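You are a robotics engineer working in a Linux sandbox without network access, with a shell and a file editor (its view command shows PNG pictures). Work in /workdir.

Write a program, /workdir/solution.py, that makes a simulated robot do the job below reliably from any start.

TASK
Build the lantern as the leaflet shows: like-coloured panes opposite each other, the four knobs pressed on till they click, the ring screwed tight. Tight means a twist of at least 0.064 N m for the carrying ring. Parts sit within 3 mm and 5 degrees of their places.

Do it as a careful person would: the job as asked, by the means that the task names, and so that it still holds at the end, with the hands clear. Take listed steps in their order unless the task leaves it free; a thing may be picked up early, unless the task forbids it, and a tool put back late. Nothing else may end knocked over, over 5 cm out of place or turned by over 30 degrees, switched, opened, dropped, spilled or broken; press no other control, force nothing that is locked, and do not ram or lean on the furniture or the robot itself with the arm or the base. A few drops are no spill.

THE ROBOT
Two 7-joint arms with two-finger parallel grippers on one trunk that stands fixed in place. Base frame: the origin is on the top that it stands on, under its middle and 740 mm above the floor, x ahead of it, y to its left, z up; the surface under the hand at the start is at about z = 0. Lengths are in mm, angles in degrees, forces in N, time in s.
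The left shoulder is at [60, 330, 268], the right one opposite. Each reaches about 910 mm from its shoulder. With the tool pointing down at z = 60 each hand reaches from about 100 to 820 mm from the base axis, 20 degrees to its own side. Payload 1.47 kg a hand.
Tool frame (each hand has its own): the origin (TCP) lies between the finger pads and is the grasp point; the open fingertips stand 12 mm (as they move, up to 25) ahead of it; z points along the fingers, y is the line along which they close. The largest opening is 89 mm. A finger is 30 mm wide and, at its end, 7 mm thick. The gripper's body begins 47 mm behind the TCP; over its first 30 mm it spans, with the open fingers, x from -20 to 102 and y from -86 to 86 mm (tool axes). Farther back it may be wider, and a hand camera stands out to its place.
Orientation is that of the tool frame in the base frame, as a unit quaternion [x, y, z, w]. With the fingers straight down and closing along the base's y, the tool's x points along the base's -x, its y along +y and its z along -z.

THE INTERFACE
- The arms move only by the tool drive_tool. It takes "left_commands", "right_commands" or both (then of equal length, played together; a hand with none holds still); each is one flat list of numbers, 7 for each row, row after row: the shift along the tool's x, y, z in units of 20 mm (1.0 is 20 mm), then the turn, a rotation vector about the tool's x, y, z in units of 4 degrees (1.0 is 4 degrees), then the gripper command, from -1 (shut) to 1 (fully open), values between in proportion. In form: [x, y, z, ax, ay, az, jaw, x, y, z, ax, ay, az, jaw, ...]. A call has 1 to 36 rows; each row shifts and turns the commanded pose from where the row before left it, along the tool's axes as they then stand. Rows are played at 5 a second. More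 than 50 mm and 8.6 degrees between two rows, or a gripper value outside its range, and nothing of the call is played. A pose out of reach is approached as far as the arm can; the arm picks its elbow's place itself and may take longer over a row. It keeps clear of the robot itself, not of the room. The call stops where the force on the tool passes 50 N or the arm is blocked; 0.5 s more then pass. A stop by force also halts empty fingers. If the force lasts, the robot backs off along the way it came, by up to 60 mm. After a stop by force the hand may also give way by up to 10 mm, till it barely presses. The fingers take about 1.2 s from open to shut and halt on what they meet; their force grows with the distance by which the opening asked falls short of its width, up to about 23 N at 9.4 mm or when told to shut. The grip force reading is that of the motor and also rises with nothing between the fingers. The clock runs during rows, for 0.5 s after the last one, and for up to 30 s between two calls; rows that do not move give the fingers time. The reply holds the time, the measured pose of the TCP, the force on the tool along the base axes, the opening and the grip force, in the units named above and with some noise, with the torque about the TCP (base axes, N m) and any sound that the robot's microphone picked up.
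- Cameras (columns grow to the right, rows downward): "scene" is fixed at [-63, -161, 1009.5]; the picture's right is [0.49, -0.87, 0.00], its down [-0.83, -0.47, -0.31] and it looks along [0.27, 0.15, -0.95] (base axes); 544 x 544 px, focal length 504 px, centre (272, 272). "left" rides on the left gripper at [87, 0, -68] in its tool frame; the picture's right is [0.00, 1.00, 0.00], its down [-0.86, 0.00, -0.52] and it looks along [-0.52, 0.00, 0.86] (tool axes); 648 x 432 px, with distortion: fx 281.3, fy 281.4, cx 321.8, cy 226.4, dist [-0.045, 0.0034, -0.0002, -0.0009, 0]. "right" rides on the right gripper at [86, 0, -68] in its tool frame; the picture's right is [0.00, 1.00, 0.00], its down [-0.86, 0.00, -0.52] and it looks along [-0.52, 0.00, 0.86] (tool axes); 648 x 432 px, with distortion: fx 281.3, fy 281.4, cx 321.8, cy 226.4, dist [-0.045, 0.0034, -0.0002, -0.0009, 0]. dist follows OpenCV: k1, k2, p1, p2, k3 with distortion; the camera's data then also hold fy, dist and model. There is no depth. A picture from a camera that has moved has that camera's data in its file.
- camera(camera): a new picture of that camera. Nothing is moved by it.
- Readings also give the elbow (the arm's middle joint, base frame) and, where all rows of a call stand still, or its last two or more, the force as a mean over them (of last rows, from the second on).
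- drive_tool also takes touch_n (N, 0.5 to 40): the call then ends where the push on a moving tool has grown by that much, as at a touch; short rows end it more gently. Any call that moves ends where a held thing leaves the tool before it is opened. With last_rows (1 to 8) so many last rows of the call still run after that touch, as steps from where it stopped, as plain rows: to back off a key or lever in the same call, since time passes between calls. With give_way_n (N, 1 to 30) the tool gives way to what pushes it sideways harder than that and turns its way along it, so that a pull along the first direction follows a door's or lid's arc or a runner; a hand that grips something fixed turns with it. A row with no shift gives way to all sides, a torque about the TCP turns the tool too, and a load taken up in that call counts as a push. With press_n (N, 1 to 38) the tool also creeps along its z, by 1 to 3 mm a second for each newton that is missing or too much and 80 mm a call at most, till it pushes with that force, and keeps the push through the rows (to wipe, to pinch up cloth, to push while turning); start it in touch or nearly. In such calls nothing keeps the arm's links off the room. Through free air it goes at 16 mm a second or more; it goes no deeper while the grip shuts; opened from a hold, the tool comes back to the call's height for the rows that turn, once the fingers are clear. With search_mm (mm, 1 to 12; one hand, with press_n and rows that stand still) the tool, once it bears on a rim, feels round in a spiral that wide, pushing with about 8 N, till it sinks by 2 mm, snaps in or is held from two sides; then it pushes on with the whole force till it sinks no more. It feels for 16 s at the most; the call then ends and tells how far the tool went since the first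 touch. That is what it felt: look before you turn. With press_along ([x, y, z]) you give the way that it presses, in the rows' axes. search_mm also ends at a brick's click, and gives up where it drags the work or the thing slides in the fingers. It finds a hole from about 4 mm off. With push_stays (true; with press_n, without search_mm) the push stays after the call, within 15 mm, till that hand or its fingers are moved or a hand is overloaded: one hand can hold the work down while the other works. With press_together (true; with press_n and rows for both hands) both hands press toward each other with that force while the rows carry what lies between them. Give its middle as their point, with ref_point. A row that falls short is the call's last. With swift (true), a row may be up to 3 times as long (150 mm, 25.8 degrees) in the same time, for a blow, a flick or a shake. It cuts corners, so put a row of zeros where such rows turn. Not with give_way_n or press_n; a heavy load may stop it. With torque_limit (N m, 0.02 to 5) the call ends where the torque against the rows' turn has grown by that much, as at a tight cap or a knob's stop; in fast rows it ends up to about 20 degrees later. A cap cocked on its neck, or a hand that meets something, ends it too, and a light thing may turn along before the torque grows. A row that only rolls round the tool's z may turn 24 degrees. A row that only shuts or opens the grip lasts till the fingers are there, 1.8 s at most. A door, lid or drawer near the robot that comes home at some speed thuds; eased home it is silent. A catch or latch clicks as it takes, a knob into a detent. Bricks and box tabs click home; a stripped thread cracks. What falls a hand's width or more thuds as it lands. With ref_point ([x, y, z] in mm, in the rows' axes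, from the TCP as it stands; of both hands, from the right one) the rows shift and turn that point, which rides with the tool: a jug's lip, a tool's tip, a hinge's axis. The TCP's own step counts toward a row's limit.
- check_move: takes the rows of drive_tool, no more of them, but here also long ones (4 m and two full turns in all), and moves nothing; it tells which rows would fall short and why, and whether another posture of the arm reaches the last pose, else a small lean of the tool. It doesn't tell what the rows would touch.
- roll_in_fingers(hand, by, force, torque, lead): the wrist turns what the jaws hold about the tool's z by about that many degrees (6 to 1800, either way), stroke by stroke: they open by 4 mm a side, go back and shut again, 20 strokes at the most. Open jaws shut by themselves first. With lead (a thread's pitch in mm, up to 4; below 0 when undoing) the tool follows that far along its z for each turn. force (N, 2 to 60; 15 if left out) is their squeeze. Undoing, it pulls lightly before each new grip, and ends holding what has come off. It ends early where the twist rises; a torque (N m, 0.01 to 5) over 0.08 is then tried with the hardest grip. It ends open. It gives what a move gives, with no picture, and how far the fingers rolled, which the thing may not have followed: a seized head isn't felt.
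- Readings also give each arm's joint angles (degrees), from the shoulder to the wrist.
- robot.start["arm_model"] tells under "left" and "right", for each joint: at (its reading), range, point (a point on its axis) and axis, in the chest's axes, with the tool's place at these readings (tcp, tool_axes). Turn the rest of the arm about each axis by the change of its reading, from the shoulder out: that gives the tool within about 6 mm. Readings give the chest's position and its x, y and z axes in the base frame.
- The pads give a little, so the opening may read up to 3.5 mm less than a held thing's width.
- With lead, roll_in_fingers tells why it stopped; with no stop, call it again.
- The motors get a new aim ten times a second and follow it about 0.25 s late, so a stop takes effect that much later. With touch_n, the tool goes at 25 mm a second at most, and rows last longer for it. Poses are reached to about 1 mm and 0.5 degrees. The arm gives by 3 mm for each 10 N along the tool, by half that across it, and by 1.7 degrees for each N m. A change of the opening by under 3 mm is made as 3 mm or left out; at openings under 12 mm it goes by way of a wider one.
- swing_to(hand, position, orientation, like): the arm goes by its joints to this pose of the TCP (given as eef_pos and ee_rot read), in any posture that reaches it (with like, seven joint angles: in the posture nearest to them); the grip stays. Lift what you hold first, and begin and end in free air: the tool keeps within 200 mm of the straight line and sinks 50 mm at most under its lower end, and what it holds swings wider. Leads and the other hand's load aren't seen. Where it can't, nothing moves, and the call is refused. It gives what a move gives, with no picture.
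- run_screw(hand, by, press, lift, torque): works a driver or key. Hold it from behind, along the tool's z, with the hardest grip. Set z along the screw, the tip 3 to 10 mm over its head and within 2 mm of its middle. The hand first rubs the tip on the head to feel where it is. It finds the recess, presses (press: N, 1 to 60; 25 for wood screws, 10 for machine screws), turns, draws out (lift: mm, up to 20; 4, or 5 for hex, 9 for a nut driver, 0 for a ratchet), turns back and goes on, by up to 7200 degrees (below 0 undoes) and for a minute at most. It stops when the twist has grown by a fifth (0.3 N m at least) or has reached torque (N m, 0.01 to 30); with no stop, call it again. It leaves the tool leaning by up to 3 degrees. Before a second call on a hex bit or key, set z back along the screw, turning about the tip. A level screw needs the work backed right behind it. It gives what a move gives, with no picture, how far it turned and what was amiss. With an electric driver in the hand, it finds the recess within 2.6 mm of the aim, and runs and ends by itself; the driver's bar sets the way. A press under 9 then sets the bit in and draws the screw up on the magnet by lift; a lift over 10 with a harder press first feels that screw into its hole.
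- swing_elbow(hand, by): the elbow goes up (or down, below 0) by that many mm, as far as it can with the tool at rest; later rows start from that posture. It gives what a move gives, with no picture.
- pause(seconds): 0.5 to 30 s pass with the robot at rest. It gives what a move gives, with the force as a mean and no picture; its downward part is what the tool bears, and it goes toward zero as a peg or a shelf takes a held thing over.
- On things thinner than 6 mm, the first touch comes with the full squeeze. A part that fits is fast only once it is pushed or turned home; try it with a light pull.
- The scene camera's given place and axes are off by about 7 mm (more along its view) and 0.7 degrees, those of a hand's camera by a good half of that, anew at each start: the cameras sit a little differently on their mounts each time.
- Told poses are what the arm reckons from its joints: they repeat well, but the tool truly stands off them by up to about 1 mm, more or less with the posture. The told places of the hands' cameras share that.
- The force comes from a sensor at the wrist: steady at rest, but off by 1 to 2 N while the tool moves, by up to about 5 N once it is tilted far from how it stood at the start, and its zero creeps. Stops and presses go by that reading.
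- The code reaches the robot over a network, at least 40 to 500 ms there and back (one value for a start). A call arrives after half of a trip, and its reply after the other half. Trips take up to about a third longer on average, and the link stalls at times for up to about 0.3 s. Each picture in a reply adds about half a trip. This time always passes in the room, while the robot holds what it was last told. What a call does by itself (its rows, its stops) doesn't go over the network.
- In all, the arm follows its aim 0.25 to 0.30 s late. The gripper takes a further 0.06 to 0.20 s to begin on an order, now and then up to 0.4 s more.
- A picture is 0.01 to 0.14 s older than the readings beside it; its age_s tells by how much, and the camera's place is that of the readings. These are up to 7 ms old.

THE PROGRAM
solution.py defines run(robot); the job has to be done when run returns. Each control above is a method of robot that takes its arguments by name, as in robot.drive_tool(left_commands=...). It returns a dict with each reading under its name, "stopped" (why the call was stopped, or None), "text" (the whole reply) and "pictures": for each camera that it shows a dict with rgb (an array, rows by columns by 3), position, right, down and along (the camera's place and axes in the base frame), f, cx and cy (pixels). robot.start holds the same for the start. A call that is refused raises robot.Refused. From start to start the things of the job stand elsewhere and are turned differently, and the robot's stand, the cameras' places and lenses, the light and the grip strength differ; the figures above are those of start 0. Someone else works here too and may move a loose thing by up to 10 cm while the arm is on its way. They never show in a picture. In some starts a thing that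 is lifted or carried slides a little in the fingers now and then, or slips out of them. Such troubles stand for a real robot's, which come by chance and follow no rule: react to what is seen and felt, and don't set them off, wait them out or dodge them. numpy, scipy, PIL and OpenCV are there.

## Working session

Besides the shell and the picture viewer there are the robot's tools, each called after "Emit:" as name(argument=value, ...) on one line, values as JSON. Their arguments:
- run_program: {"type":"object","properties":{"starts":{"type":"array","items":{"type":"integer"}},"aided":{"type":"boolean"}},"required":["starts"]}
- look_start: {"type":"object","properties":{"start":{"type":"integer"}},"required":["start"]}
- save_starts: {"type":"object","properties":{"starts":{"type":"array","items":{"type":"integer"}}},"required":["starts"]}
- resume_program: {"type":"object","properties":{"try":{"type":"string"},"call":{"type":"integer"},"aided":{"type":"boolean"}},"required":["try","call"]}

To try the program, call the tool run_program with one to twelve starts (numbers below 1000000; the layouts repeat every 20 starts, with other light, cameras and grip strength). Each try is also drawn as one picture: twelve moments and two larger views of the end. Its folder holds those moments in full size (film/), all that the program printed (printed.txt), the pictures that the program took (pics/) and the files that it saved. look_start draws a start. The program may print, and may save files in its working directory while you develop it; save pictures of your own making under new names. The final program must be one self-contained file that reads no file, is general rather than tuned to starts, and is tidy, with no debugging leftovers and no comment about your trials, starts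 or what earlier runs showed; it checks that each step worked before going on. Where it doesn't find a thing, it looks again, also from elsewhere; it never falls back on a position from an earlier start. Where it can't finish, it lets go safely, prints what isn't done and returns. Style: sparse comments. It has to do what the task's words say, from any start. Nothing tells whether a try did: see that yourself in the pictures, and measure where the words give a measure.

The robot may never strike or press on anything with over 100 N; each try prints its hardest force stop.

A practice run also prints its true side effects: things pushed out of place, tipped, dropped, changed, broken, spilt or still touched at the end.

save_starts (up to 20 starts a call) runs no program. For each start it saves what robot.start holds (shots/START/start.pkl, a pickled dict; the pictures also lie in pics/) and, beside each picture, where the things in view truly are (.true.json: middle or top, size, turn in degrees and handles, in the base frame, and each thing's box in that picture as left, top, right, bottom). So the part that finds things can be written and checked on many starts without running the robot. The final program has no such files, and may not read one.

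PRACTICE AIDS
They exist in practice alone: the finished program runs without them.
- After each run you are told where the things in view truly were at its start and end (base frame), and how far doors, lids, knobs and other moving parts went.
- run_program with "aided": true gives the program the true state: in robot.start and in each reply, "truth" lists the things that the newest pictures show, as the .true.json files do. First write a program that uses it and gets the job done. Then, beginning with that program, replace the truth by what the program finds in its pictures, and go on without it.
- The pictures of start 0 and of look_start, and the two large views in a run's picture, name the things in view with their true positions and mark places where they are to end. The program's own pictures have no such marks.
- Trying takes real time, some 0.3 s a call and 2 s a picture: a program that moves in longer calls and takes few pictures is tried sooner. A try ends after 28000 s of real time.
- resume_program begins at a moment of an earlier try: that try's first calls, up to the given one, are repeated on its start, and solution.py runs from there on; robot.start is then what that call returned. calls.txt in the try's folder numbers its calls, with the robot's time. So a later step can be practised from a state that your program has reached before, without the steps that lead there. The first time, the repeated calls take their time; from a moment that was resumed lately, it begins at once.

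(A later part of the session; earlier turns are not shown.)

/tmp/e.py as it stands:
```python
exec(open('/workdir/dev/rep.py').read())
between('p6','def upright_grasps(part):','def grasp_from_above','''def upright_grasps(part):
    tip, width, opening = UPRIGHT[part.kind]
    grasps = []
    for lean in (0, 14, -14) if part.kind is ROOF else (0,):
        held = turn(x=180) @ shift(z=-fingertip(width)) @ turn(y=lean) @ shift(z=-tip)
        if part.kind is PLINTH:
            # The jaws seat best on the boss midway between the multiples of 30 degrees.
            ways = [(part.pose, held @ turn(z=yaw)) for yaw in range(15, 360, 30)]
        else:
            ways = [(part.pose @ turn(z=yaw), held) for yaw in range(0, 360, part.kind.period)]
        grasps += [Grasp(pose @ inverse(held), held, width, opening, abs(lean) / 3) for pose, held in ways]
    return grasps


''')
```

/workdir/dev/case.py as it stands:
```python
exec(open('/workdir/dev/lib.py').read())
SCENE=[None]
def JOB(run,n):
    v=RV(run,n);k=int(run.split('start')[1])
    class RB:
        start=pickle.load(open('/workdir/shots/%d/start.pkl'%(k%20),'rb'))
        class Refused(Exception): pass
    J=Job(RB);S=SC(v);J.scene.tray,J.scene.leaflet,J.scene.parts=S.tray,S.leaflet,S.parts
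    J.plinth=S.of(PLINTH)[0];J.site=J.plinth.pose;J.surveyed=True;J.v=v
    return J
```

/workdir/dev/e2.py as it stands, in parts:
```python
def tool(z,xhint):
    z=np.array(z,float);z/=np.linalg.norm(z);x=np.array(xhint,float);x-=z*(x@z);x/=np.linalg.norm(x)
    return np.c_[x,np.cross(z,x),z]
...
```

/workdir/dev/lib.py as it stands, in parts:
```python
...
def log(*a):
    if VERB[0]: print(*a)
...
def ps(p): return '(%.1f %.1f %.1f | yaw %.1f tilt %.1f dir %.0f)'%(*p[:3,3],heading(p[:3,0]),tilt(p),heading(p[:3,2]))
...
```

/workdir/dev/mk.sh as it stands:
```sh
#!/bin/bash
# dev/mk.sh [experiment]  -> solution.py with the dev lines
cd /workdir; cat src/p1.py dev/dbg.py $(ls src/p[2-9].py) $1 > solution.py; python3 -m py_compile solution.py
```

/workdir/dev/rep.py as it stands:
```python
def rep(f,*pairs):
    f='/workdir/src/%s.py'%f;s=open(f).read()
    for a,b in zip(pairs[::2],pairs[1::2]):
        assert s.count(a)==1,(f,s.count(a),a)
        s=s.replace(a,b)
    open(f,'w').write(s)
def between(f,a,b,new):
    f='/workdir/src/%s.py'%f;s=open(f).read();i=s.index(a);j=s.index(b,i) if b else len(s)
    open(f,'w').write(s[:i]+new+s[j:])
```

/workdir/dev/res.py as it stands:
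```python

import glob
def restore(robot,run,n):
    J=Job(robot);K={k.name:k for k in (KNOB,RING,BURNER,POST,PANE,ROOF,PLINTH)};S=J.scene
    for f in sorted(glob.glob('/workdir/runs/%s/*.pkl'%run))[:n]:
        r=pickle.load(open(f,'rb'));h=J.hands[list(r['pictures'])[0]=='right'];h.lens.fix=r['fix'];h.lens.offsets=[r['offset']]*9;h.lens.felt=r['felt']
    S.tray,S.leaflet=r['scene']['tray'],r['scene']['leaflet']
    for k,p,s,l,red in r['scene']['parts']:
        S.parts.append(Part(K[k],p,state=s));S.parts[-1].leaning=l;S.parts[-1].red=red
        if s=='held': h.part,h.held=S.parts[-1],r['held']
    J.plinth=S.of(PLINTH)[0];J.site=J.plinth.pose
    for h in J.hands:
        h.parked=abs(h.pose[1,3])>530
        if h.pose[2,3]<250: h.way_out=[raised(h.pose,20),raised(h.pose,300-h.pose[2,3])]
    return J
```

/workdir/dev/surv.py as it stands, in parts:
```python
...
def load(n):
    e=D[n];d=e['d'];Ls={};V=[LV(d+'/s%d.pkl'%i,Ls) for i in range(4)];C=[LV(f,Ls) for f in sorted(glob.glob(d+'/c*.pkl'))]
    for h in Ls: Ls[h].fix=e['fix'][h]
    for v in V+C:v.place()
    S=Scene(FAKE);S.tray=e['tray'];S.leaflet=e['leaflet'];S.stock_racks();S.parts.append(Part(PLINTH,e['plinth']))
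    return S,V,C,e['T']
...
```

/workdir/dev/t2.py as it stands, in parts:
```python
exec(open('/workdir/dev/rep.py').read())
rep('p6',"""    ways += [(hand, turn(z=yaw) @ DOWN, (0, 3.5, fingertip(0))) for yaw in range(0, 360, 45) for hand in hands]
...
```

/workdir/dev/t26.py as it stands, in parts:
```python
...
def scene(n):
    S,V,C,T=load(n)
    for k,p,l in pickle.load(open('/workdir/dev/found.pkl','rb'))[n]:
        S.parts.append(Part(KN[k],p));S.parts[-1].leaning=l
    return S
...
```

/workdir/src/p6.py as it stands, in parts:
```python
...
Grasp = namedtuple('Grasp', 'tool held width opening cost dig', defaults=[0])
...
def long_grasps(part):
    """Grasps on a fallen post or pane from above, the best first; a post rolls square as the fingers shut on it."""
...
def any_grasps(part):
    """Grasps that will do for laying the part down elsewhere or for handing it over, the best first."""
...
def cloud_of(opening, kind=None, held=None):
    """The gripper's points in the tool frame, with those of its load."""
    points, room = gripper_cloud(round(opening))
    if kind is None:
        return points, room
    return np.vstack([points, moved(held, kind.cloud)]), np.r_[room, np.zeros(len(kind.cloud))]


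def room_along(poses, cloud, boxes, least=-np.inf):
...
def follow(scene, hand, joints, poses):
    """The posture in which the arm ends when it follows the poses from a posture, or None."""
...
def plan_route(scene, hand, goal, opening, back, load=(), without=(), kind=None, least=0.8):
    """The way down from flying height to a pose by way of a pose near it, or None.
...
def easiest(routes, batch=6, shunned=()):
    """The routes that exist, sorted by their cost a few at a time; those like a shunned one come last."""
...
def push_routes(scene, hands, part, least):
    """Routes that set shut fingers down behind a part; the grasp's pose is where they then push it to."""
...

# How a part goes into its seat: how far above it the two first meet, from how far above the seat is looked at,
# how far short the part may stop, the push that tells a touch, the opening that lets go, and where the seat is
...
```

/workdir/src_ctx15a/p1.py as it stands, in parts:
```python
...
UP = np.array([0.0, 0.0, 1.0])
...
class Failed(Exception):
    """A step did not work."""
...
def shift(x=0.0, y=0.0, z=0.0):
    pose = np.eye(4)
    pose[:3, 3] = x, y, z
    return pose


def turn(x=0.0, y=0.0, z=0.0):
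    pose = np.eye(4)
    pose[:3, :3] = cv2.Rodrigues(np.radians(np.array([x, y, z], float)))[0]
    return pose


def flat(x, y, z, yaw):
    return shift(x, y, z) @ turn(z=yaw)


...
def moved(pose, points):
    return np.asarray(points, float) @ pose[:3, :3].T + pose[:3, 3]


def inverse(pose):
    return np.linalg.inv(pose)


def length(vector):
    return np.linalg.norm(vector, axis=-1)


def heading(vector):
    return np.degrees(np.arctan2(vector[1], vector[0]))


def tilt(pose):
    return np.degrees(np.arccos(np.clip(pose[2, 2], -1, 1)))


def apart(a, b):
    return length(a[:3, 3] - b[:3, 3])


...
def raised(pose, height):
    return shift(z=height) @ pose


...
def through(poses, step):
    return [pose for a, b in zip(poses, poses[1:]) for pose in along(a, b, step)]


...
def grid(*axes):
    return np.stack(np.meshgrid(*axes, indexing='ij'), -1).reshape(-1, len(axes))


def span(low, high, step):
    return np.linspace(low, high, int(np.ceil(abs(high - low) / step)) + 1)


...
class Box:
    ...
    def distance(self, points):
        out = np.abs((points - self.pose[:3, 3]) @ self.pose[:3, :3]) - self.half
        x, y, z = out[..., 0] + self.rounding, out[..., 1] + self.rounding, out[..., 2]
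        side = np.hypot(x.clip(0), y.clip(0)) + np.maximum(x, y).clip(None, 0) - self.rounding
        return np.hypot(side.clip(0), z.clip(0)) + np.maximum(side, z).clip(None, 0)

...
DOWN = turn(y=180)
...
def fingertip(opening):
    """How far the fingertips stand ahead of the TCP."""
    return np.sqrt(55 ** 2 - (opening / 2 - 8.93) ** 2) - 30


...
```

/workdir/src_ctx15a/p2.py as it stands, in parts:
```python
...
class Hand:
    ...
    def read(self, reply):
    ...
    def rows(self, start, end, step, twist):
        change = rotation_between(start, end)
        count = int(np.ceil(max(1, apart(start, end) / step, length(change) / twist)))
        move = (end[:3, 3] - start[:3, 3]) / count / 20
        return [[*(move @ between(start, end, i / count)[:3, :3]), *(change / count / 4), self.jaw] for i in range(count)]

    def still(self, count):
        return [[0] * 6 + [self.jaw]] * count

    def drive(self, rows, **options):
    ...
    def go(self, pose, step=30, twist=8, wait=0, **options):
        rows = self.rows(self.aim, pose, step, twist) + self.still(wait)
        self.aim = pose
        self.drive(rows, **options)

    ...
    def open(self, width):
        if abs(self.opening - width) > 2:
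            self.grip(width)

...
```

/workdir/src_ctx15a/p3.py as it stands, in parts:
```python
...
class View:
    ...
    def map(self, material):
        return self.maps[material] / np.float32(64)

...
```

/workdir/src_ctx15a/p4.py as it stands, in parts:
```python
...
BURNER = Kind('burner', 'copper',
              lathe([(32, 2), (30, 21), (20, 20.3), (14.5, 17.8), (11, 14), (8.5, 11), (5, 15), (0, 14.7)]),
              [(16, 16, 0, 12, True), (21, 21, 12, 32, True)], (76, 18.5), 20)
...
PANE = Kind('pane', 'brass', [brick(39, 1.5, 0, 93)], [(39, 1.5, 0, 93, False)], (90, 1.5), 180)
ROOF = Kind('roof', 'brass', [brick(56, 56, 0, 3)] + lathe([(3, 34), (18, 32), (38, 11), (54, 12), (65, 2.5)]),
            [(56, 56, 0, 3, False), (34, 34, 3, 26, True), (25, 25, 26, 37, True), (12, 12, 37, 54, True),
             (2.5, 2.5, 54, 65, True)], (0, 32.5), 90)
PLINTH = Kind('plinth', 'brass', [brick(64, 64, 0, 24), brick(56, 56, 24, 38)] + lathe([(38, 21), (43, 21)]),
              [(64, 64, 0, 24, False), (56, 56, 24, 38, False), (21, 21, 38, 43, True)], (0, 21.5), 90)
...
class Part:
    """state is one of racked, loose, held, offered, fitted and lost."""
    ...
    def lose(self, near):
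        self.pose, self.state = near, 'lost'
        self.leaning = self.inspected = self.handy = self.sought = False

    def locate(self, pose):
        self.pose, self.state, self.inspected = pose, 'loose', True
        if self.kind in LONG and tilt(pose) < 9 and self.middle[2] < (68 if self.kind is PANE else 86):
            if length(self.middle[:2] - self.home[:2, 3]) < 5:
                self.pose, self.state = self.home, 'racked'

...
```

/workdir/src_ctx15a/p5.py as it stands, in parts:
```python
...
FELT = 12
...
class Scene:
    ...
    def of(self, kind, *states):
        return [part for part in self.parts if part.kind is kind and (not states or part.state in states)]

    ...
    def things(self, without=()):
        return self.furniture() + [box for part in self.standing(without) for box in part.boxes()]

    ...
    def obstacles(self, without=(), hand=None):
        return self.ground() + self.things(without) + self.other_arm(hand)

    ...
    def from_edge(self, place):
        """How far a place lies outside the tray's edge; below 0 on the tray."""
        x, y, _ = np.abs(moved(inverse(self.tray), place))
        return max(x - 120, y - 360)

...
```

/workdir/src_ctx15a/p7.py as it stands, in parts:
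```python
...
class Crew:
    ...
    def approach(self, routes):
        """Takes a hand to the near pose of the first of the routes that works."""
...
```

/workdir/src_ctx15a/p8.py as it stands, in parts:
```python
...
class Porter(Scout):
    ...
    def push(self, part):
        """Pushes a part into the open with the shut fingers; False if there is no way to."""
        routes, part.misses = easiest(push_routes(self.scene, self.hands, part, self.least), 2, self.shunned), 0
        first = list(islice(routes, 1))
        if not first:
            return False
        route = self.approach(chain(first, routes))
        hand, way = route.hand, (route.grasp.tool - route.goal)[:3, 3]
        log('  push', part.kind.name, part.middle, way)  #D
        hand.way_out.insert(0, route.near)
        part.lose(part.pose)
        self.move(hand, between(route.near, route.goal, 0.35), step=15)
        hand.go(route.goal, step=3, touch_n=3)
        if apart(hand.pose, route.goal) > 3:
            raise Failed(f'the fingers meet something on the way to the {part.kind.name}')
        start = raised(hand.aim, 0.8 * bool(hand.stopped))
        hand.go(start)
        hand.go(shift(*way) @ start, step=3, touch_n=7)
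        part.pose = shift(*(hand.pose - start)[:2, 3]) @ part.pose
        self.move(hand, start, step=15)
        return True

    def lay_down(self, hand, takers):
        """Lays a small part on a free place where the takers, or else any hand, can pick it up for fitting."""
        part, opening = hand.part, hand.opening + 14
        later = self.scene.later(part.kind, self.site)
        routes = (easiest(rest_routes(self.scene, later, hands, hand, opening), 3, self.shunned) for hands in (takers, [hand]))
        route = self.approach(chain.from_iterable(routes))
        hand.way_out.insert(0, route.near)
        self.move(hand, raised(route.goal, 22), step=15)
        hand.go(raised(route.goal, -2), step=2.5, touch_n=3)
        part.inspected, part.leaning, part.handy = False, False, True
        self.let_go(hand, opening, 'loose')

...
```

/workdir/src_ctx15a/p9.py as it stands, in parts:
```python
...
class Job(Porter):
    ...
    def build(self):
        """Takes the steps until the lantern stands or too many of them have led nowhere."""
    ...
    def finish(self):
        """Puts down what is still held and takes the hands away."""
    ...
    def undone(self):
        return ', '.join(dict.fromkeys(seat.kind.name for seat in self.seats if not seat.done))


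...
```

```bash
cd /workdir; cat > dev/u4.py <<'EOF'
exec(open('/workdir/dev/case.py').read())
for run,a,pose in pickle.load(open('/workdir/dev/pane_cases.pkl','rb'))[3:]:
    J=JOB(run,a);S=J.scene;part=S.of(PANE,'lost')[0];part.locate(pose);t=time.time()
    G=list(any_grasps(part));boxes=S.obstacles([part])
    print(run,a,part.middle,'normal',pose[:3,1],'corners',moved(pose,grid((-39,39),[0],(0,93))).round().tolist())
    L=[(min(room_along([g.tool],cloud_of(o),boxes) for o in (g.width,g.opening)),i) for i,g in enumerate(G)]
    for _,k in sorted(L)[::-1][:3]:
        g=G[k];out=[]
        for o in (g.width,g.opening):
            P,R=cloud_of(o)
            for b in boxes:
                d=b.distance(moved(g.tool,P))-R;i=d.argmin()
                if d[i]<1: out.append('%.1f box%s pt%s'%(d[i],b.pose[:3,3].round().astype(int).tolist(),P[i].round().astype(int).tolist()))
        print('   w%.0f o%.0f'%(g.width,g.opening),g.tool[:3,2],'dig',g.dig,out)
EOF
python3 dev/u4.py
```

```text
028_start206 148 [447.18  28.31  15.75] normal [ 0.23 -0.    0.97] corners [[485.0, -18.0, 6.0], [485.0, 75.0, 7.0], [409.0, -18.0, 25.0], [409.0, 75.0, 25.0]]
   w77 o88 [-0.08  0.01 -1.  ] dig 2.7 ['0.5 box[331, 95, -4] pt[-16, -38, 16]']
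   w77 o88 [-0.08  0.01 -1.  ] dig 2.7 ['0.5 box[331, 95, -4] pt[16, 38, 16]']
   w77 o88 [-0.08  0.01 -1.  ] dig 2.7 ['0.4 box[331, 95, -4] pt[-16, -38, 16]']
028_start206 57 [386.74  65.8   20.67] normal [-0.16  0.06 -0.98] corners [[334.0, 36.0, 27.0], [367.0, 123.0, 27.0], [406.0, 9.0, 14.0], [439.0, 96.0, 14.0]]
   w78 o84 [ 0.04  0.52 -0.85] dig 0.0 ['-3.8 box[331, 95, -4] pt[-16, 46, 16]', '-1.7 box[416, 10, 12] pt[-9, 46, 9]', '-2.5 box[331, 95, -4] pt[-16, 49, 14]', '-1.5 box[416, 10, 12] pt[-5, 47, 4]']
   w78 o89 [ 0.04  0.52 -0.85] dig 0.0 ['-3.8 box[331, 95, -4] pt[-16, 46, 16]', '-1.7 box[416, 10, 12] pt[-9, 46, 9]', '-1.2 box[331, 95, -4] pt[-16, 52, 12]', '-1.0 box[416, 10, 12] pt[-12, 48, 12]']
   w78 o84 [ 0.04  0.52 -0.85] dig 0.0 ['-3.8 box[331, 95, -4] pt[-16, 46, 16]', '0.4 box[416, 10, 12] pt[-16, 48, 0]', '-3.9 box[291, 126, 24] pt[2, -42, 16]', '-3.5 box[291, 126, 43] pt[11, -53, 6]', '0.4 box[334, 83, 42] pt[16, -53, 6]', '-0.5 box[334, 83, 98] pt[16, -53, 6]', '-2.5 box[331, 95, -4] pt[-16, 49, 14]', '-1.2 box[416, 10, 12] pt[-16, 47, -2]', '-2.7 box[291, 126, 24] pt[-2, -49, 14]', '-4.5 box[291, 126, 43] pt[12, -49, 11]', '-1.6 box[334, 83, 98] pt[16, -56, 4]']
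028_start206 68 [468.26  46.73  11.14] normal [0.19 0.   0.98] corners [[515.0, 9.0, 2.0], [496.0, 100.0, 6.0], [440.0, -7.0, 16.0], [421.0, 84.0, 20.0]]
   w77 o88 [ 0.02 -0.22 -0.97] dig 0.0 ['-8.9 box[331, 95, -4] pt[16, -38, 16]', '1.0 box[0, 0, -250] pt[16, 46, 16]', '-3.9 box[653, 59, 96] pt[-9, 82, -38]', '-4.8 box[331, 95, -4] pt[16, -44, 12]', '-7.4 box[653, 59, 96] pt[-9, 86, -38]']
   w77 o88 [ 0.02 -0.22 -0.97] dig 0.0 ['-8.9 box[331, 95, -4] pt[-16, 38, 16]', '1.0 box[0, 0, -250] pt[-16, -46, 16]', '-3.9 box[653, 59, 96] pt[9, -82, -38]', '-4.8 box[331, 95, -4] pt[-16, 44, 12]', '-7.4 box[653, 59, 96] pt[9, -86, -38]']
   w77 o88 [ 0.07 -0.46 -0.88] dig 0.0 ['-8.9 box[331, 95, -4] pt[16, -38, 16]', '0.9 box[0, 0, -250] pt[16, 46, 16]', '-2.0 box[653, 59, 96] pt[9, 82, -38]', '-5.2 box[331, 95, -4] pt[16, -44, 12]', '-5.5 box[653, 59, 96] pt[9, 86, -38]']
028_start206 73 [460.84  21.86  12.38] normal [-0.23 -0.   -0.97] corners [[426.0, -27.0, 21.0], [420.0, 66.0, 22.0], [502.0, -22.0, 3.0], [496.0, 71.0, 4.0]]
   w77 o88 [-0.08  0.01 -1.  ] dig 2.7 ['-2.8 box[331, 95, -4] pt[-16, -38, 16]', '-7.0 box[653, 59, 96] pt[-9, 82, -38]', '-10.6 box[653, 59, 96] pt[-9, 86, -38]']
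   w77 o88 [-0.08  0.01 -1.  ] dig 2.7 ['-2.8 box[331, 95, -4] pt[16, 38, 16]', '-7.0 box[653, 59, 96] pt[9, -82, -38]', '-10.6 box[653, 59, 96] pt[9, -86, -38]']
   w77 o83 [-0.08  0.01 -1.  ] dig 0.0 ['-7.0 box[331, 95, -4] pt[-16, -38, 16]', '-1.5 box[0, 0, -250] pt[-16, 46, 16]', '-8.7 box[653, 59, 96] pt[-9, 82, -38]', '-4.8 box[331, 95, -4] pt[-16, -42, 14]', '0.3 box[0, 0, -250] pt[-16, 48, 14]', '-10.7 box[653, 59, 96] pt[-9, 84, -38]']
028_start206 78 [454.34  52.83  13.14] normal [ 0.26 -0.    0.97] corners [[495.0, 9.0, 2.0], [489.0, 102.0, 4.0], [420.0, 4.0, 22.0], [414.0, 96.0, 24.0]]
   w77 o88 [-0.08 -0.25 -0.97] dig 0.0 ['-4.6 box[331, 95, -4] pt[-16, 38, 16]', '-1.4 box[0, 0, -250] pt[-16, -46, 16]', '-2.9 box[653, 59, 96] pt[-9, -82, -38]', '-0.2 box[331, 95, -4] pt[-16, 44, 12]', '-6.6 box[653, 59, 96] pt[-9, -86, -38]']
   w77 o88 [-0.08 -0.25 -0.97] dig 0.0 ['-4.6 box[331, 95, -4] pt[16, -38, 16]', '-1.4 box[0, 0, -250] pt[16, 46, 16]', '-2.9 box[653, 59, 96] pt[9, 82, -38]', '-0.2 box[331, 95, -4] pt[16, -44, 12]', '-6.6 box[653, 59, 96] pt[9, 86, -38]']
   w77 o83 [-0.11  0.01 -0.99] dig 0.0 ['-5.1 box[331, 95, -4] pt[16, 38, 16]', '-1.9 box[0, 0, -250] pt[16, -46, 16]', '-4.7 box[653, 59, 96] pt[9, -82, -38]', '-2.8 box[331, 95, -4] pt[16, 42, 14]', '-0.2 box[0, 0, -250] pt[16, -48, 14]', '-6.7 box[653, 59, 96] pt[9, -84, -38]']
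```

```bash
cd /workdir; awk '{print}' runs/028_start206/calls.txt | grep -n -E " (57[0-9]|58[01]|69[5-9]|70[0-5])\.[0-9]" | cut -c1-150 | head -20; cat dev/dbg.py; cat dev/e_drag.py | head -40
```

```text
388:388 581.0 s drive_tool
453:453 695.3 s drive_tool
454:454 695.4 s camera
455:455 702.1 s check_move
456:456 705.0 s drive_tool
import pickle, time
np.set_printoptions(suppress=True,linewidth=170,precision=1)
LOG=open('log.txt','w');NPIC=[0];SCENE=[None]
def log(*a): print(*a,file=LOG,flush=True)
def ps(p): return '(%.1f %.1f %.1f | yaw %.1f tilt %.1f dir %.0f)'%(*p[:3,3],heading(p[:3,0]),tilt(p),heading(p[:3,2]))
def note(h,o):
    r=h.reply;ex=[l.split('; the commanded pose')[0].replace('the force on the tool changed by as much as was asked','touch') for l in r['text'].split('\n') if not l.startswith(('left_','right_','chest','time','left joints','right joints'))]
    log('  %5.1f'%r['time'],h.name[0],h.pose[:3,3],'e',h.pose[:3,3]-h.aim[:3,3],'F',h.force,'Tz',h.torque[2],'op',h.opening,{k:v for k,v in o.items() if k!='press_along'} or '',*ex)
def keep(h,r,v,tag):
    NPIC[0]+=1;n='%03d_%s'%(NPIC[0],tag);r=dict(r);r['state']={k:x for k,x in h.reply.items() if k not in('pictures','text','truth')}
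    r['fix']=h.lens.fix.copy();r['felt']=h.lens.felt.copy();r['held']=h.held;S=SCENE[0];r['scene']=dict(tray=S.tray,leaflet=S.leaflet,parts=[(p.kind.name,p.pose,p.state,p.leaning,p.red) for p in S.parts]);r['offset']=np.median(h.lens.offsets,0);v.truth=r.get('truth');v.name=n
    pickle.dump(r,open(n+'.pkl','wb'));log('  pic',n)
def tlog(vs,p):
    vs=vs if isinstance(vs,list) else [vs];k={'ring':'carrying'}.get(p.kind.name,p.kind.name)
    T=[t for v in vs for t in (getattr(v,'truth',None) or []) if k in t['name']];s='  %s %s%s at %s tilt %.0f dir %.0f'%(p.state,p.kind.name,' LEAN'*bool(p.leaning),p.middle,tilt(p.pose),heading(p.pose[:3,2]))
    if T:
        t=min(T,key=lambda t:length(p.middle-t['centre']));s+=' TRUE d %s tilt %s yaw %s'%(p.middle-t['centre'],t.get('tilt'),t['yaw'])
    log(s)


def run(robot):
    J = Job(robot)
    t = [t for t in robot.start['truth'] if 'plinth' in t['name']][0]
    c = np.array(t['centre'], float)
    B = int(abs(robot.start['pictures']['scene']['position'][0]) * 1000) % 2
    log('variant', 'B: closes along y' if B else 'A: closes along x', t)
    pose = shift(*c) @ turn(y=-t['tilt']) @ turn(z=t['yaw']) @ shift(z=-21.5 - 0.5 * (t['tilt'] == 0))
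    part = J.plinth = Part(PLINTH, pose)
    J.scene.parts.append(part)
    tip, width, opening = UPRIGHT[PLINTH]
    held = turn(x=180) @ shift(z=-tip - fingertip(width))
    grasps = []
    for yaw in (0, 180):
        tool = pose @ turn(z=-t['yaw'] + yaw + (0 if B else 90)) @ inverse(held)
        grasps.append(Grasp(tool, inverse(tool) @ pose, width, opening, 0))
    route = J.approach(J.routes_to(part, grasps))
    hand = route.hand
    hand.go(route.goal, step=4)
    hand.go(raised(route.goal, -4), step=1, touch_n=3)
    log('touch at', hand.pose[2, 3] - route.goal[2, 3])
    hand.go(raised(hand.pose, 0.8), wait=1)
    hand.grip(0)
    hand.drive(hand.still(2))
    start = hand.aim
    end = shift(*(start[:3, 3] + (70 + 23 * np.sin(np.radians(-t['tilt'])) * -1, 0, 0))) @ turn(z=heading(start[:3, 0])) @ turn(x=180)
    end[2, 3] = 12 + 38.8 + fingertip(42) + 1
    for k in range(1, 11):
        hand.go(between(start, end, k / 10), step=3)
        if k % 3 == 1:
            log([ (x['centre'], x['yaw'], x['tilt']) for x in hand.look().truth if 'plinth' in x['name']]) if 0 else None
    for k in range(3):
        hand.go(hand.aim @ turn(z=-12 if hand.roll > 0 else 12), twist=3)
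    log('tool yaw change', heading(hand.pose[:3, 0]) - heading(start[:3, 0]))
    for k in range(6):
        hand.go(raised(hand.aim, 2), step=1, wait=1)
    hand.go(raised(hand.aim, -12), step=2)
    hand.grip(58)
    hand.go(raised(hand.aim, 60))
```

```bash
cd /workdir; cat > /tmp/ed2.py <<'EOF'
exec(open('/workdir/dev/rep.py').read())
rep('p6', '''# How a part goes into its seat:''', '''def drags(scene, pane):
    """Shifts, each followed by a turn, that would bring a lying pane to where it can be taken; the shortest first."""
    boxes, face = scene.things([pane]), grid(span(-39, 39, 5), [0], span(0, 93, 5))
    on_tray = scene.from_edge(pane.middle) < 55
    laid = Part(PANE, PANE.pose((*pane.middle[:2], FELT * on_tray + 1.5), heading(pane.pose[:3, 2]), 90))
    tools = [grasp.tool for grasp in long_grasps(laid) if grasp.dig and grasp.opening > 88 and tilt(grasp.tool) > 179]
    cloud = face, np.full(len(face), 2)
    beside = [box for box in boxes if room_along([laid.pose], cloud, [box]) > 0]
    for x, y, spin in sorted(grid(span(-135, 135, 15), span(-135, 135, 15), span(-90, 90, 30)), key=length):
        middle = laid.middle + (x, y, 0)
        changes = [np.eye(4), shift(x, y), flat(*middle, spin) @ shift(*-laid.middle)]
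        poses = [change @ laid.pose for change in changes]
        if ((scene.from_edge(middle) < -18 if on_tray else scene.from_edge(middle) > 62) and length((x, y, spin)) > 20
                and room_along(poses[1:], cloud, boxes, 3) > 3 and room_along(through(poses, 15), cloud, beside, 0) > 0
                and any(room_along([changes[2] @ tool], cloud_of(89), boxes, 5) > 5 for tool in tools)):
            yield changes


def drag_routes(scene, hands, pane):
    """Routes that set the fingertips on a lying pane; the grasp's poses are those through which they then drag it."""
    normal, boxes = pane.pose[:3, 1], scene.things([pane])
    for changes, yaw in product(islice(drags(scene, pane), 8 * (abs(normal[2]) > 0.85)), (0, 180, 45, 225, 135, 315, 90, 270)):
        tool = flat(*pane.middle, heading(normal) + yaw) @ DOWN @ shift(z=-fingertip(36) - 8)
        tools = [change @ tool for change in changes]
        for hand in hands if room_along(through([raised(tool, -8) for tool in tools], 15), cloud_of(36), boxes, 2) > 2 else ():
            route = plan_route(scene, hand, tool, 36, 40)
            if route and follow(scene, hand, route.joints, through([route.top, *tools], 60)) is not None:
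                yield route._replace(grasp=Grasp(tools, None, 36, 36, 0))


# How a part goes into its seat:''')
rep('p8', '''    def lay_down(self, hand, takers):''', '''    def drag(self, pane):
        """Drags a lying pane into the open under the fingertips; False if there is no way to."""
        routes, pane.misses = easiest(drag_routes(self.scene, self.hands, pane), 3, self.shunned), 0
        first = list(islice(routes, 1))
        if not first:
            return False
        route = self.approach(chain(first, routes))
        hand, tools = route.hand, route.grasp.tool
        log('  drag', pane.middle, ps(tools[0]), ps(tools[2]))  #D
        hand.way_out.insert(0, route.near)
        pane.lose(pane.pose)
        hand.go(raised(route.goal, -16), step=3, touch_n=3)
        if not hand.stopped:
            raise Failed('the pane is no longer where it was')
        hand.drive(hand.still(3) + hand.rows(tools[0], tools[1], 4, 4) + hand.rows(tools[1], tools[2], 4, 4), press_n=5)
        change, hand.aim = tools[2] @ inverse(tools[0]), hand.pose
        pane.pose, hand.way_out = change @ pane.pose, [raised(hand.pose, 40), raised(hand.pose, (route.top - route.goal)[2, 3])]
        return True

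    def lay_down(self, hand, takers):''')
rep('p8', '''        routes, part.misses = easiest(push_routes(self.scene, self.hands, part, self.least), 2, self.shunned), 0
''', '''        if part.kind is PANE and self.failures % 4 < 3 and self.drag(part):
            return True
        routes, part.misses = easiest(push_routes(self.scene, self.hands, part, self.least), 2, self.shunned), 0
''')
EOF
python3 /tmp/ed2.py; cat > dev/u5.py <<'EOF'
exec(open('/workdir/dev/case.py').read())
for run,a,pose in pickle.load(open('/workdir/dev/pane_cases.pkl','rb'))[3:]:
    J=JOB(run,a);S=J.scene;part=S.of(PANE,'lost')[0];part.locate(pose);t=time.time()
    D=list(islice(drags(S,part),4));t1=time.time()-t
    print(run,a,part.middle,[(c[1][:2,3].tolist(),round(heading(c[2][:3,0]))) for c in D],'%.1f'%t1)
    R=list(islice(drag_routes(S,J.hands,part),3))
    print('   ',[(r.hand.name,ps(r.goal),ps(r.grasp.tool[2])) for r in R],'%.1f'%(time.time()-t))
EOF
python3 dev/u5.py
```

```text
028_start206 148 [447.18  28.31  15.75] [([-15.0, 45.0], 0), ([-15.0, 45.0], -30), ([-30.0, 45.0], -30), ([-15.0, 60.0], -30)] 5.1
    [('left', '(447.2 28.3 48.0 | yaw -1.1 tilt 180.0 dir 179)', '(432.2 73.3 48.0 | yaw -1.1 tilt 180.0 dir 179)'), ('right', '(447.2 28.3 48.0 | yaw -1.1 tilt 180.0 dir 179)', '(432.2 73.3 48.0 | yaw -1.1 tilt 180.0 dir 179)'), ('left', '(447.2 28.3 48.0 | yaw -1.1 tilt 180.0 dir 179)', '(432.2 73.3 48.0 | yaw -31.1 tilt 180.0 dir 149)')] 5.7
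028_start206 57 [386.74  65.8   20.67] [([45.0, 30.0], 0), ([45.0, 30.0], -30), ([45.0, 30.0], 30), ([45.0, 45.0], 0)] 0.2
    [] 0.5
028_start206 68 [468.26  46.73  11.14] [([-45.0, 45.0], 0), ([-45.0, 45.0], -30), ([-45.0, 45.0], 30), ([-45.0, 60.0], 30)] 0.1
    [('left', '(468.3 46.7 43.4 | yaw -134.9 tilt 180.0 dir 45)', '(423.3 91.7 43.4 | yaw -134.9 tilt 180.0 dir 45)'), ('right', '(468.3 46.7 43.4 | yaw -134.9 tilt 180.0 dir 45)', '(423.3 91.7 43.4 | yaw -134.9 tilt 180.0 dir 45)'), ('left', '(468.3 46.7 43.4 | yaw -89.9 tilt 180.0 dir 90)', '(423.3 91.7 43.4 | yaw -89.9 tilt 180.0 dir 90)')] 0.8
028_start206 73 [460.84  21.86  12.38] [] 0.6
    [] 1.1
028_start206 78 [454.34  52.83  13.14] [([-30.0, 15.0], 0), ([-30.0, 30.0], 0), ([-30.0, 15.0], -30), ([-45.0, 15.0], 0)] 0.1
    [] 0.7
```

```bash
cd /workdir; cat > /tmp/ed3.py <<'EOF'
exec(open('/workdir/dev/rep.py').read())
s=open('/workdir/src/p6.py').read()
a=s.index('def drags(scene, pane):');b=s.index('# How a part goes into its seat:')
s=s[:a]+'''def drags(scene, pane):
    """Shifts and a last turn that would bring a lying pane to where it can be taken; the shortest first."""
    boxes, face = scene.things([pane]), grid(span(-39, 39, 5), [0], span(0, 93, 5))
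    on_tray, cloud = scene.from_edge(pane.middle) < 55, (face, np.full(len(face), 2))
    laid = Part(PANE, PANE.pose((*pane.middle[:2], FELT * on_tray + 1.5), heading(pane.pose[:3, 2]), 90))
    tools = [grasp.tool for grasp in long_grasps(laid) if grasp.dig and grasp.opening > 88 and tilt(grasp.tool) > 179]
    beside = [box for box in boxes if room_along([laid.pose], cloud, [box]) > 0]
    for x, y, spin in sorted(grid(span(-135, 135, 15), span(-135, 135, 15), span(-90, 90, 30)), key=length)[19:]:
        way, edge = scene.tray[:3, :2] @ (x, y), scene.from_edge(laid.middle + scene.tray[:3, :2] @ (x, y))
        ends = [shift(*way), flat(*laid.middle + way, spin) @ shift(*-laid.middle)]
        if ((edge < -20 if on_tray else edge > 62) and room_along([end @ laid.pose for end in ends], cloud, boxes, 5) > 5
                and any(room_along([ends[1] @ tool], cloud_of(89), boxes, 7) > 7 for tool in tools)):
            ways = ([np.eye(4), shift(*stop), *ends] for stop in (way / 2, scene.tray[:3, 1] * y, scene.tray[:3, 0] * x))
            yield from islice((way for way in ways
                               if room_along(through([change @ laid.pose for change in way], 15), cloud, beside, 0) > 0), 1)


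def drag_routes(scene, hands, pane):
    """Routes that set the fingertips on a lying pane; the grasp's poses are those through which they then drag it."""
    normal, boxes = pane.pose[:3, 1], scene.things([pane])
    places = moved(pane.pose, [(0, 0, 46), (0, 0, 30), (0, 0, 63), (-13, 0, 46), (13, 0, 46)])
    ways = islice(drags(scene, pane), 8 * (abs(normal[2]) > 0.85))
    for way, place, yaw in product(ways, places, sorted(range(0, 360, 30), key=lambda yaw: abs((yaw + 90) % 180 - 90))):
        tools = [change @ flat(*place, heading(normal) + yaw) @ DOWN @ shift(z=-fingertip(36)) for change in way]
        for hand in hands if room_along(through(tools, 15), cloud_of(36), boxes, 2) > 2 else ():
            route = plan_route(scene, hand, raised(tools[0], 18), 36, 30)
            if route and follow(scene, hand, route.joints, through([route.top, *tools], 60)) is not None:
                yield route._replace(grasp=Grasp(tools, None, 36, 36, 0))


'''+s[b:]
open('/workdir/src/p6.py','w').write(s)
rep('p8','''ps(tools[0]), ps(tools[2]))  #D''','''*map(ps, tools))  #D''')
rep('p8','''raised(route.goal, -16), step=3, touch_n=3)''','''raised(tools[0], -12), step=3, touch_n=3)''')
rep('p8','''        hand.drive(hand.still(3) + hand.rows(tools[0], tools[1], 4, 4) + hand.rows(tools[1], tools[2], 4, 4), press_n=5)
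        change, hand.aim = tools[2] @ inverse(tools[0]), hand.pose
        pane.pose, hand.way_out = change @ pane.pose, [raised(hand.pose, 40), raised(hand.pose, (route.top - route.goal)[2, 3])]
''','''        hand.way_out = [raised(tools[-1], 40), raised(tools[-1], (route.top - tools[0])[2, 3])]
        hand.drive(hand.still(3) + [row for a, b in zip(tools, tools[1:]) for row in hand.rows(a, b, 4, 4)], press_n=5)
        pane.pose, hand.aim = tools[-1] @ inverse(tools[0]) @ pane.pose, hand.pose
''')
EOF
python3 /tmp/ed3.py; sed -i 's/c\[1\]\[:2,3\]/c[2][:2,3]/; s/heading(c\[2\]/heading(c[3]/; s/tool\[2\]/tool[3]/' dev/u5.py; python3 dev/u5.py
```

```text
028_start206 148 [447.18  28.31  15.75] [([-30.021972222886966, 59.989008763548945], -90), ([-30.02746578376528, 74.98900772253756], -90), ([-30.032959344643594, 89.98900668152619], -90), ([-30.038452905521908, 104.98900564051482], -90)] 6.6
    [('left', '(447.2 27.8 58.0 | yaw 28.9 tilt 180.0 dir -151)', '(416.7 88.3 40.0 | yaw -61.1 tilt 180.0 dir 119)'), ('right', '(447.2 27.8 58.0 | yaw 28.9 tilt 180.0 dir -151)', '(416.7 88.3 40.0 | yaw -61.1 tilt 180.0 dir 119)'), ('left', '(447.2 27.8 58.0 | yaw 58.9 tilt 180.0 dir -121)', '(416.7 88.3 40.0 | yaw -31.1 tilt 180.0 dir 149)')] 8.1
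028_start206 57 [386.74  65.8   20.67] [([29.9945044184954, 15.010986031394202], -60), ([29.989010857617085, 30.01098499038283], -60), ([29.983517296738775, 45.01098394937145], -60), ([29.97802373586046, 60.010982908360084], -60)] 0.3
    [] 2.0
028_start206 68 [468.26  46.73  11.14] [([-45.010984090817196, 29.9835173093689], 0), ([-45.010984090817196, 29.9835173093689], 30), ([-45.01647765169551, 44.98351626835752], 0), ([-45.01647765169551, 44.98351626835752], 30)] 0.2
    [('left', '(468.4 46.2 53.4 | yaw -149.9 tilt 180.0 dir 30)', '(423.3 76.2 35.4 | yaw -149.9 tilt 180.0 dir 30)'), ('right', '(468.4 46.2 53.4 | yaw -149.9 tilt 180.0 dir 30)', '(423.3 76.2 35.4 | yaw -149.9 tilt 180.0 dir 30)'), ('left', '(468.4 46.2 53.4 | yaw -119.9 tilt 180.0 dir 60)', '(423.3 76.2 35.4 | yaw -119.9 tilt 180.0 dir 60)')] 1.0
028_start206 73 [460.84  21.86  12.38] [([-45.01647765169551, 44.98351626835752], 0), ([-45.021971212573824, 59.98351522734615], -90), ([-45.02746477345214, 74.98351418633477], -90), ([-45.03295833433045, 89.9835131453234], -90)] 0.4
    [('left', '(460.9 21.4 54.6 | yaw -149.9 tilt 180.0 dir 30)', '(415.9 66.3 36.6 | yaw -149.9 tilt 180.0 dir 30)'), ('right', '(460.9 21.4 54.6 | yaw -149.9 tilt 180.0 dir 30)', '(415.9 66.3 36.6 | yaw -149.9 tilt 180.0 dir 30)'), ('left', '(460.9 21.4 54.6 | yaw 60.1 tilt 180.0 dir -120)', '(415.9 66.3 36.6 | yaw 60.1 tilt 180.0 dir -120)')] 1.6
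028_start206 78 [454.34  52.83  13.14] [([-45.00549052993888, 14.98351835038027], 0), ([-30.01098510113034, 29.989010845571684], -30), ([-30.01098510113034, 29.989010845571684], 30), ([-30.016478662008655, 44.98900980456031], -30)] 0.1
    [('left', '(454.4 52.3 55.4 | yaw -150.1 tilt 180.0 dir 30)', '(409.4 67.3 37.4 | yaw -150.1 tilt 180.0 dir 30)'), ('right', '(454.4 52.3 55.4 | yaw -150.1 tilt 180.0 dir 30)', '(409.4 67.3 37.4 | yaw -150.1 tilt 180.0 dir 30)'), ('left', '(454.4 52.3 55.4 | yaw -60.1 tilt 180.0 dir 120)', '(409.4 67.3 37.4 | yaw -60.1 tilt 180.0 dir 120)')] 1.0
```

```bash
cd /workdir; cat > dev/u6.py <<'EOF'
exec(open('/workdir/dev/case.py').read())
run,a,pose=pickle.load(open('/workdir/dev/pane_cases.pkl','rb'))[4]
J=JOB(run,a);S=J.scene;pane=S.of(PANE,'lost')[0];pane.locate(pose)
boxes=S.things([pane])
for place in moved(pane.pose, [(0, 0, 46), (0, 0, 30), (0, 0, 63), (-13, 0, 46), (13, 0, 46)]):
    print(place,[round(room_along([flat(*place,yaw)@DOWN@shift(z=-fingertip(36))],cloud_of(36),boxes)) for yaw in range(0,360,15)])
print(heading(pane.pose[:3,1]))
EOF
python3 dev/u6.py
```

```text
[386.56  65.34  20.67] [-11, -5, -9, -8, -12, -11, -8, -6, -7, -8, -9, -11, -10, -13, -5, -11, -12, -11, -13, -8, -8, -8, -9, -10]
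[380.85  50.39  20.66] [-2, -8, -9, -11, -9, -9, -6, -8, -7, -10, -12, -11, -12, -2, -12, -11, -11, -13, -8, -8, -8, -11, -12, -12]
[392.64  81.21  20.68] [-9, -11, -4, -8, -11, -9, -8, -9, -7, -6, -10, -10, -9, -13, -10, -4, -10, -9, -8, -11, -13, -13, -8, -8]
[374.61  69.91  22.93] [-8, -9, -8, -11, -12, -12, -11, -10, -11, -10, -9, -9, -9, -10, -10, -10, -12, -12, -10, -9, -12, -10, -10, -9]
[398.52  60.76  18.42] [-11, 3, -3, -7, -10, -10, -2, -2, 0, -11, -5, -2, -6, -6, 5, -3, -10, -10, -2, -8, -7, -6, -9, -12]
158.8612024088907
```

```bash
cd /workdir; cat > /tmp/ed4.py <<'EOF'
exec(open('/workdir/dev/rep.py').read())
rep('p6','''    ways = islice(drags(scene, pane), 8 * (abs(normal[2]) > 0.85))
    for way, place, yaw in product(ways, places, sorted(range(0, 360, 30), key=lambda yaw: abs((yaw + 90) % 180 - 90))):
        tools = [change @ flat(*place, heading(normal) + yaw) @ DOWN @ shift(z=-fingertip(36)) for change in way]
''','''    ways = islice(drags(scene, pane), 10 * (abs(normal[2]) > 0.85))
    for way, place, yaw, lean in product(ways, places, (0, 180, 30, 210, 150, 330, 60, 240, 120, 300, 90, 270), (0, 18, -18)):
        tool = flat(*place, heading(normal) + yaw) @ turn(y=lean) @ DOWN @ shift(15.5 * np.sign(lean), 0, -fingertip(36))
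        tools = [change @ tool for change in way]
''')
rep('p8','''        hand.drive(hand.still(3) + [row for a, b in zip(tools, tools[1:]) for row in hand.rows(a, b, 4, 4)], press_n=5)
''','''        rows = [row for a, b in zip(tools, tools[1:]) for row in hand.rows(a, b, 4, 4)]
        hand.drive(hand.still(3) + rows, press_n=5, press_along=(-UP @ hand.pose[:3, :3]).tolist())
''')
EOF
python3 /tmp/ed4.py; python3 dev/u5.py | cut -c1-260
cat > dev/e_res.py <<'EOF'

def run(robot):
    RUN, N = open('/workdir/dev/res_case.txt').read().split()
    job = restore(robot, RUN, int(N))
    job.surveyed, job.tidied = True, [PLINTH, BURNER, PANE, ROOF]
    for seat in job.seats:
        for part in job.scene.of(seat.kind, 'fitted'):
            if apart(part.pose, job.plinth.pose @ seat.pose) < 6:
                seat.part = part
    job.seats = job.seats[:9]
    for hand in job.hands:
        hand.jaw = 1.0 if hand.opening > 80 else hand.jaw
    log([(s.kind.name, s.filled) for s in job.seats])
    try:
        job.build()
    except Failed as error:
        print(f'Not done: {job.undone()} ({error}).')
    job.finish()
EOF
cat dev/res.py dev/e_res.py > /tmp/e.py; echo "028_start206 72" > dev/res_case.txt; python3 - <<'EOF'
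s=open('/tmp/e.py').read().replace("open('/workdir/dev/res_case.txt').read().split()","'028_start206', 72")
open('/workdir/dev/e_res206.py','w').write(s)
EOF
bash dev/mk.sh dev/e_res206.py
```

```text
028_start206 148 [447.18  28.31  15.75] [([-30.021972222886966, 59.989008763548945], -90), ([-30.02746578376528, 74.98900772253756], -90), ([-30.032959344643594, 89.98900668152619], -90), ([-30.038452905521908, 104.98900564051482], -90)] 3.7
    [('left', '(447.2 27.8 58.0 | yaw 28.9 tilt 180.0 dir -151)', '(416.7 88.3 40.0 | yaw -61.1 tilt 180.0 dir 119)'), ('right', '(447.2 27.8 58.0 | yaw 28.9 tilt 180.0 dir -151)', '(416.7 88.3 40.0 | yaw -61.1 tilt 180.0 dir 119)'), ('left', '(447.2 27.8 58.0
028_start206 57 [386.74  65.8   20.67] [([29.9945044184954, 15.010986031394202], -60), ([29.989010857617085, 30.01098499038283], -60), ([29.983517296738775, 45.01098394937145], -60), ([29.97802373586046, 60.010982908360084], -60)] 0.1
    [('left', '(385.5 80.1 66.5 | yaw 8.9 tilt 162.0 dir -171)', '(428.5 89.1 48.5 | yaw -51.1 tilt 162.0 dir 129)'), ('right', '(385.5 80.1 66.5 | yaw 8.9 tilt 162.0 dir -171)', '(428.5 89.1 48.5 | yaw -51.1 tilt 162.0 dir 129)'), ('left', '(391.8 63.4 64.3 |
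028_start206 68 [468.26  46.73  11.14] [([-45.010984090817196, 29.9835173093689], 0), ([-45.010984090817196, 29.9835173093689], 30), ([-45.01647765169551, 44.98351626835752], 0), ([-45.01647765169551, 44.98351626835752], 30)] 0.1
    [('left', '(468.4 46.2 53.4 | yaw -149.9 tilt 180.0 dir 30)', '(423.3 76.2 35.4 | yaw -149.9 tilt 180.0 dir 30)'), ('right', '(468.4 46.2 53.4 | yaw -149.9 tilt 180.0 dir 30)', '(423.3 76.2 35.4 | yaw -149.9 tilt 180.0 dir 30)'), ('left', '(462.1 42.6 57.0
028_start206 73 [460.84  21.86  12.38] [([-45.01647765169551, 44.98351626835752], 0), ([-45.021971212573824, 59.98351522734615], -90), ([-45.02746477345214, 74.98351418633477], -90), ([-45.03295833433045, 89.9835131453234], -90)] 0.3
    [('left', '(460.9 21.4 54.6 | yaw -149.9 tilt 180.0 dir 30)', '(415.9 66.3 36.6 | yaw -149.9 tilt 180.0 dir 30)'), ('right', '(460.9 21.4 54.6 | yaw -149.9 tilt 180.0 dir 30)', '(415.9 66.3 36.6 | yaw -149.9 tilt 180.0 dir 30)'), ('left', '(454.6 17.7 58.2
028_start206 78 [454.34  52.83  13.14] [([-45.00549052993888, 14.98351835038027], 0), ([-30.01098510113034, 29.989010845571684], -30), ([-30.01098510113034, 29.989010845571684], 30), ([-30.016478662008655, 44.98900980456031], -30)] 0.1
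    [('left', '(454.4 52.3 55.4 | yaw -150.1 tilt 180.0 dir 30)', '(409.4 67.3 37.4 | yaw -150.1 tilt 180.0 dir 30)'), ('right', '(454.4 52.3 55.4 | yaw -150.1 tilt 180.0 dir 30)', '(409.4 67.3 37.4 | yaw -150.1 tilt 180.0 dir 30)'), ('left', '(448.1 48.7 59.0
```

Emit:
resume_program(try="028_start206", call=454, aided=true)

```text
start 206: the program ran to its end; ended at 860 s after 90 calls; force stops 0; side effects: none; picture: runs/029_start206/film.png
truly, at the start (base frame, mm): lantern plinth middle [266.0, 114.0, 34.0], turned 28.0 degrees; copper oil burner middle [435.0, 11.0, 28.0], turned -167.0 degrees; grooved post middle [401.0, 416.0, 78.0], turned -90.0 degrees; red jali pane middle [371.0, -71.0, 63.0], turned 0.0 degrees; grooved post middle [401.0, 366.0, 78.0], turned -90.0 degrees; green jali pane middle [371.0, -171.0, 63.0], turned 0.0 degrees; grooved post middle [401.0, 316.0, 78.0], turned -90.0 degrees; red jali pane middle [371.0, -121.0, 63.0], turned 0.0 degrees; grooved post middle [401.0, 266.0, 78.0], turned -90.0 degrees; green jali pane middle [371.0, -221.0, 63.0], turned 0.0 degrees; domed lantern roof middle [281.0, 346.0, 53.0], turned -90.0 degrees; acorn knob middle [227.0, -166.0, 20.0], turned -31.0 degrees; acorn knob middle [307.0, -106.0, 20.0], turned -59.0 degrees; acorn knob middle [303.0, -174.0, 20.0], turned -23.0 degrees; acorn knob middle [283.0, -19.0, 20.0], turned 35.0 degrees; carrying ring middle [466.0, 294.0, 6.0], turned 12.0 degrees
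truly, at the end (base frame, mm): lantern plinth middle [291.0, 126.0, 34.0], turned 0.0 degrees; grooved post middle [334.0, 169.0, 96.0], turned -90.0 degrees; red jali pane middle [248.0, 125.0, 97.0], turned 90.0 degrees; grooved post middle [248.0, 169.0, 96.0], turned -90.0 degrees; green jali pane middle [292.0, 168.0, 97.0], turned 0.0 degrees; grooved post middle [248.0, 83.0, 96.0], turned -90.0 degrees; red jali pane middle [335.0, 125.0, 97.0], turned 90.0 degrees; grooved post middle [334.0, 82.0, 96.0], turned -90.0 degrees; green jali pane middle [292.0, 83.0, 97.0], turned 180.0 degrees; domed lantern roof middle [281.0, 346.0, 53.0], turned -90.0 degrees; acorn knob middle [227.0, -166.0, 20.0], turned -31.0 degrees; acorn knob middle [307.0, -106.0, 20.0], turned -59.0 degrees; acorn knob middle [303.0, -174.0, 20.0], turned -23.0 degrees; acorn knob middle [288.0, 2.0, 20.0], turned 159.0 degrees; carrying ring middle [466.0, 294.0, 6.0], turned 12.0 degrees
```

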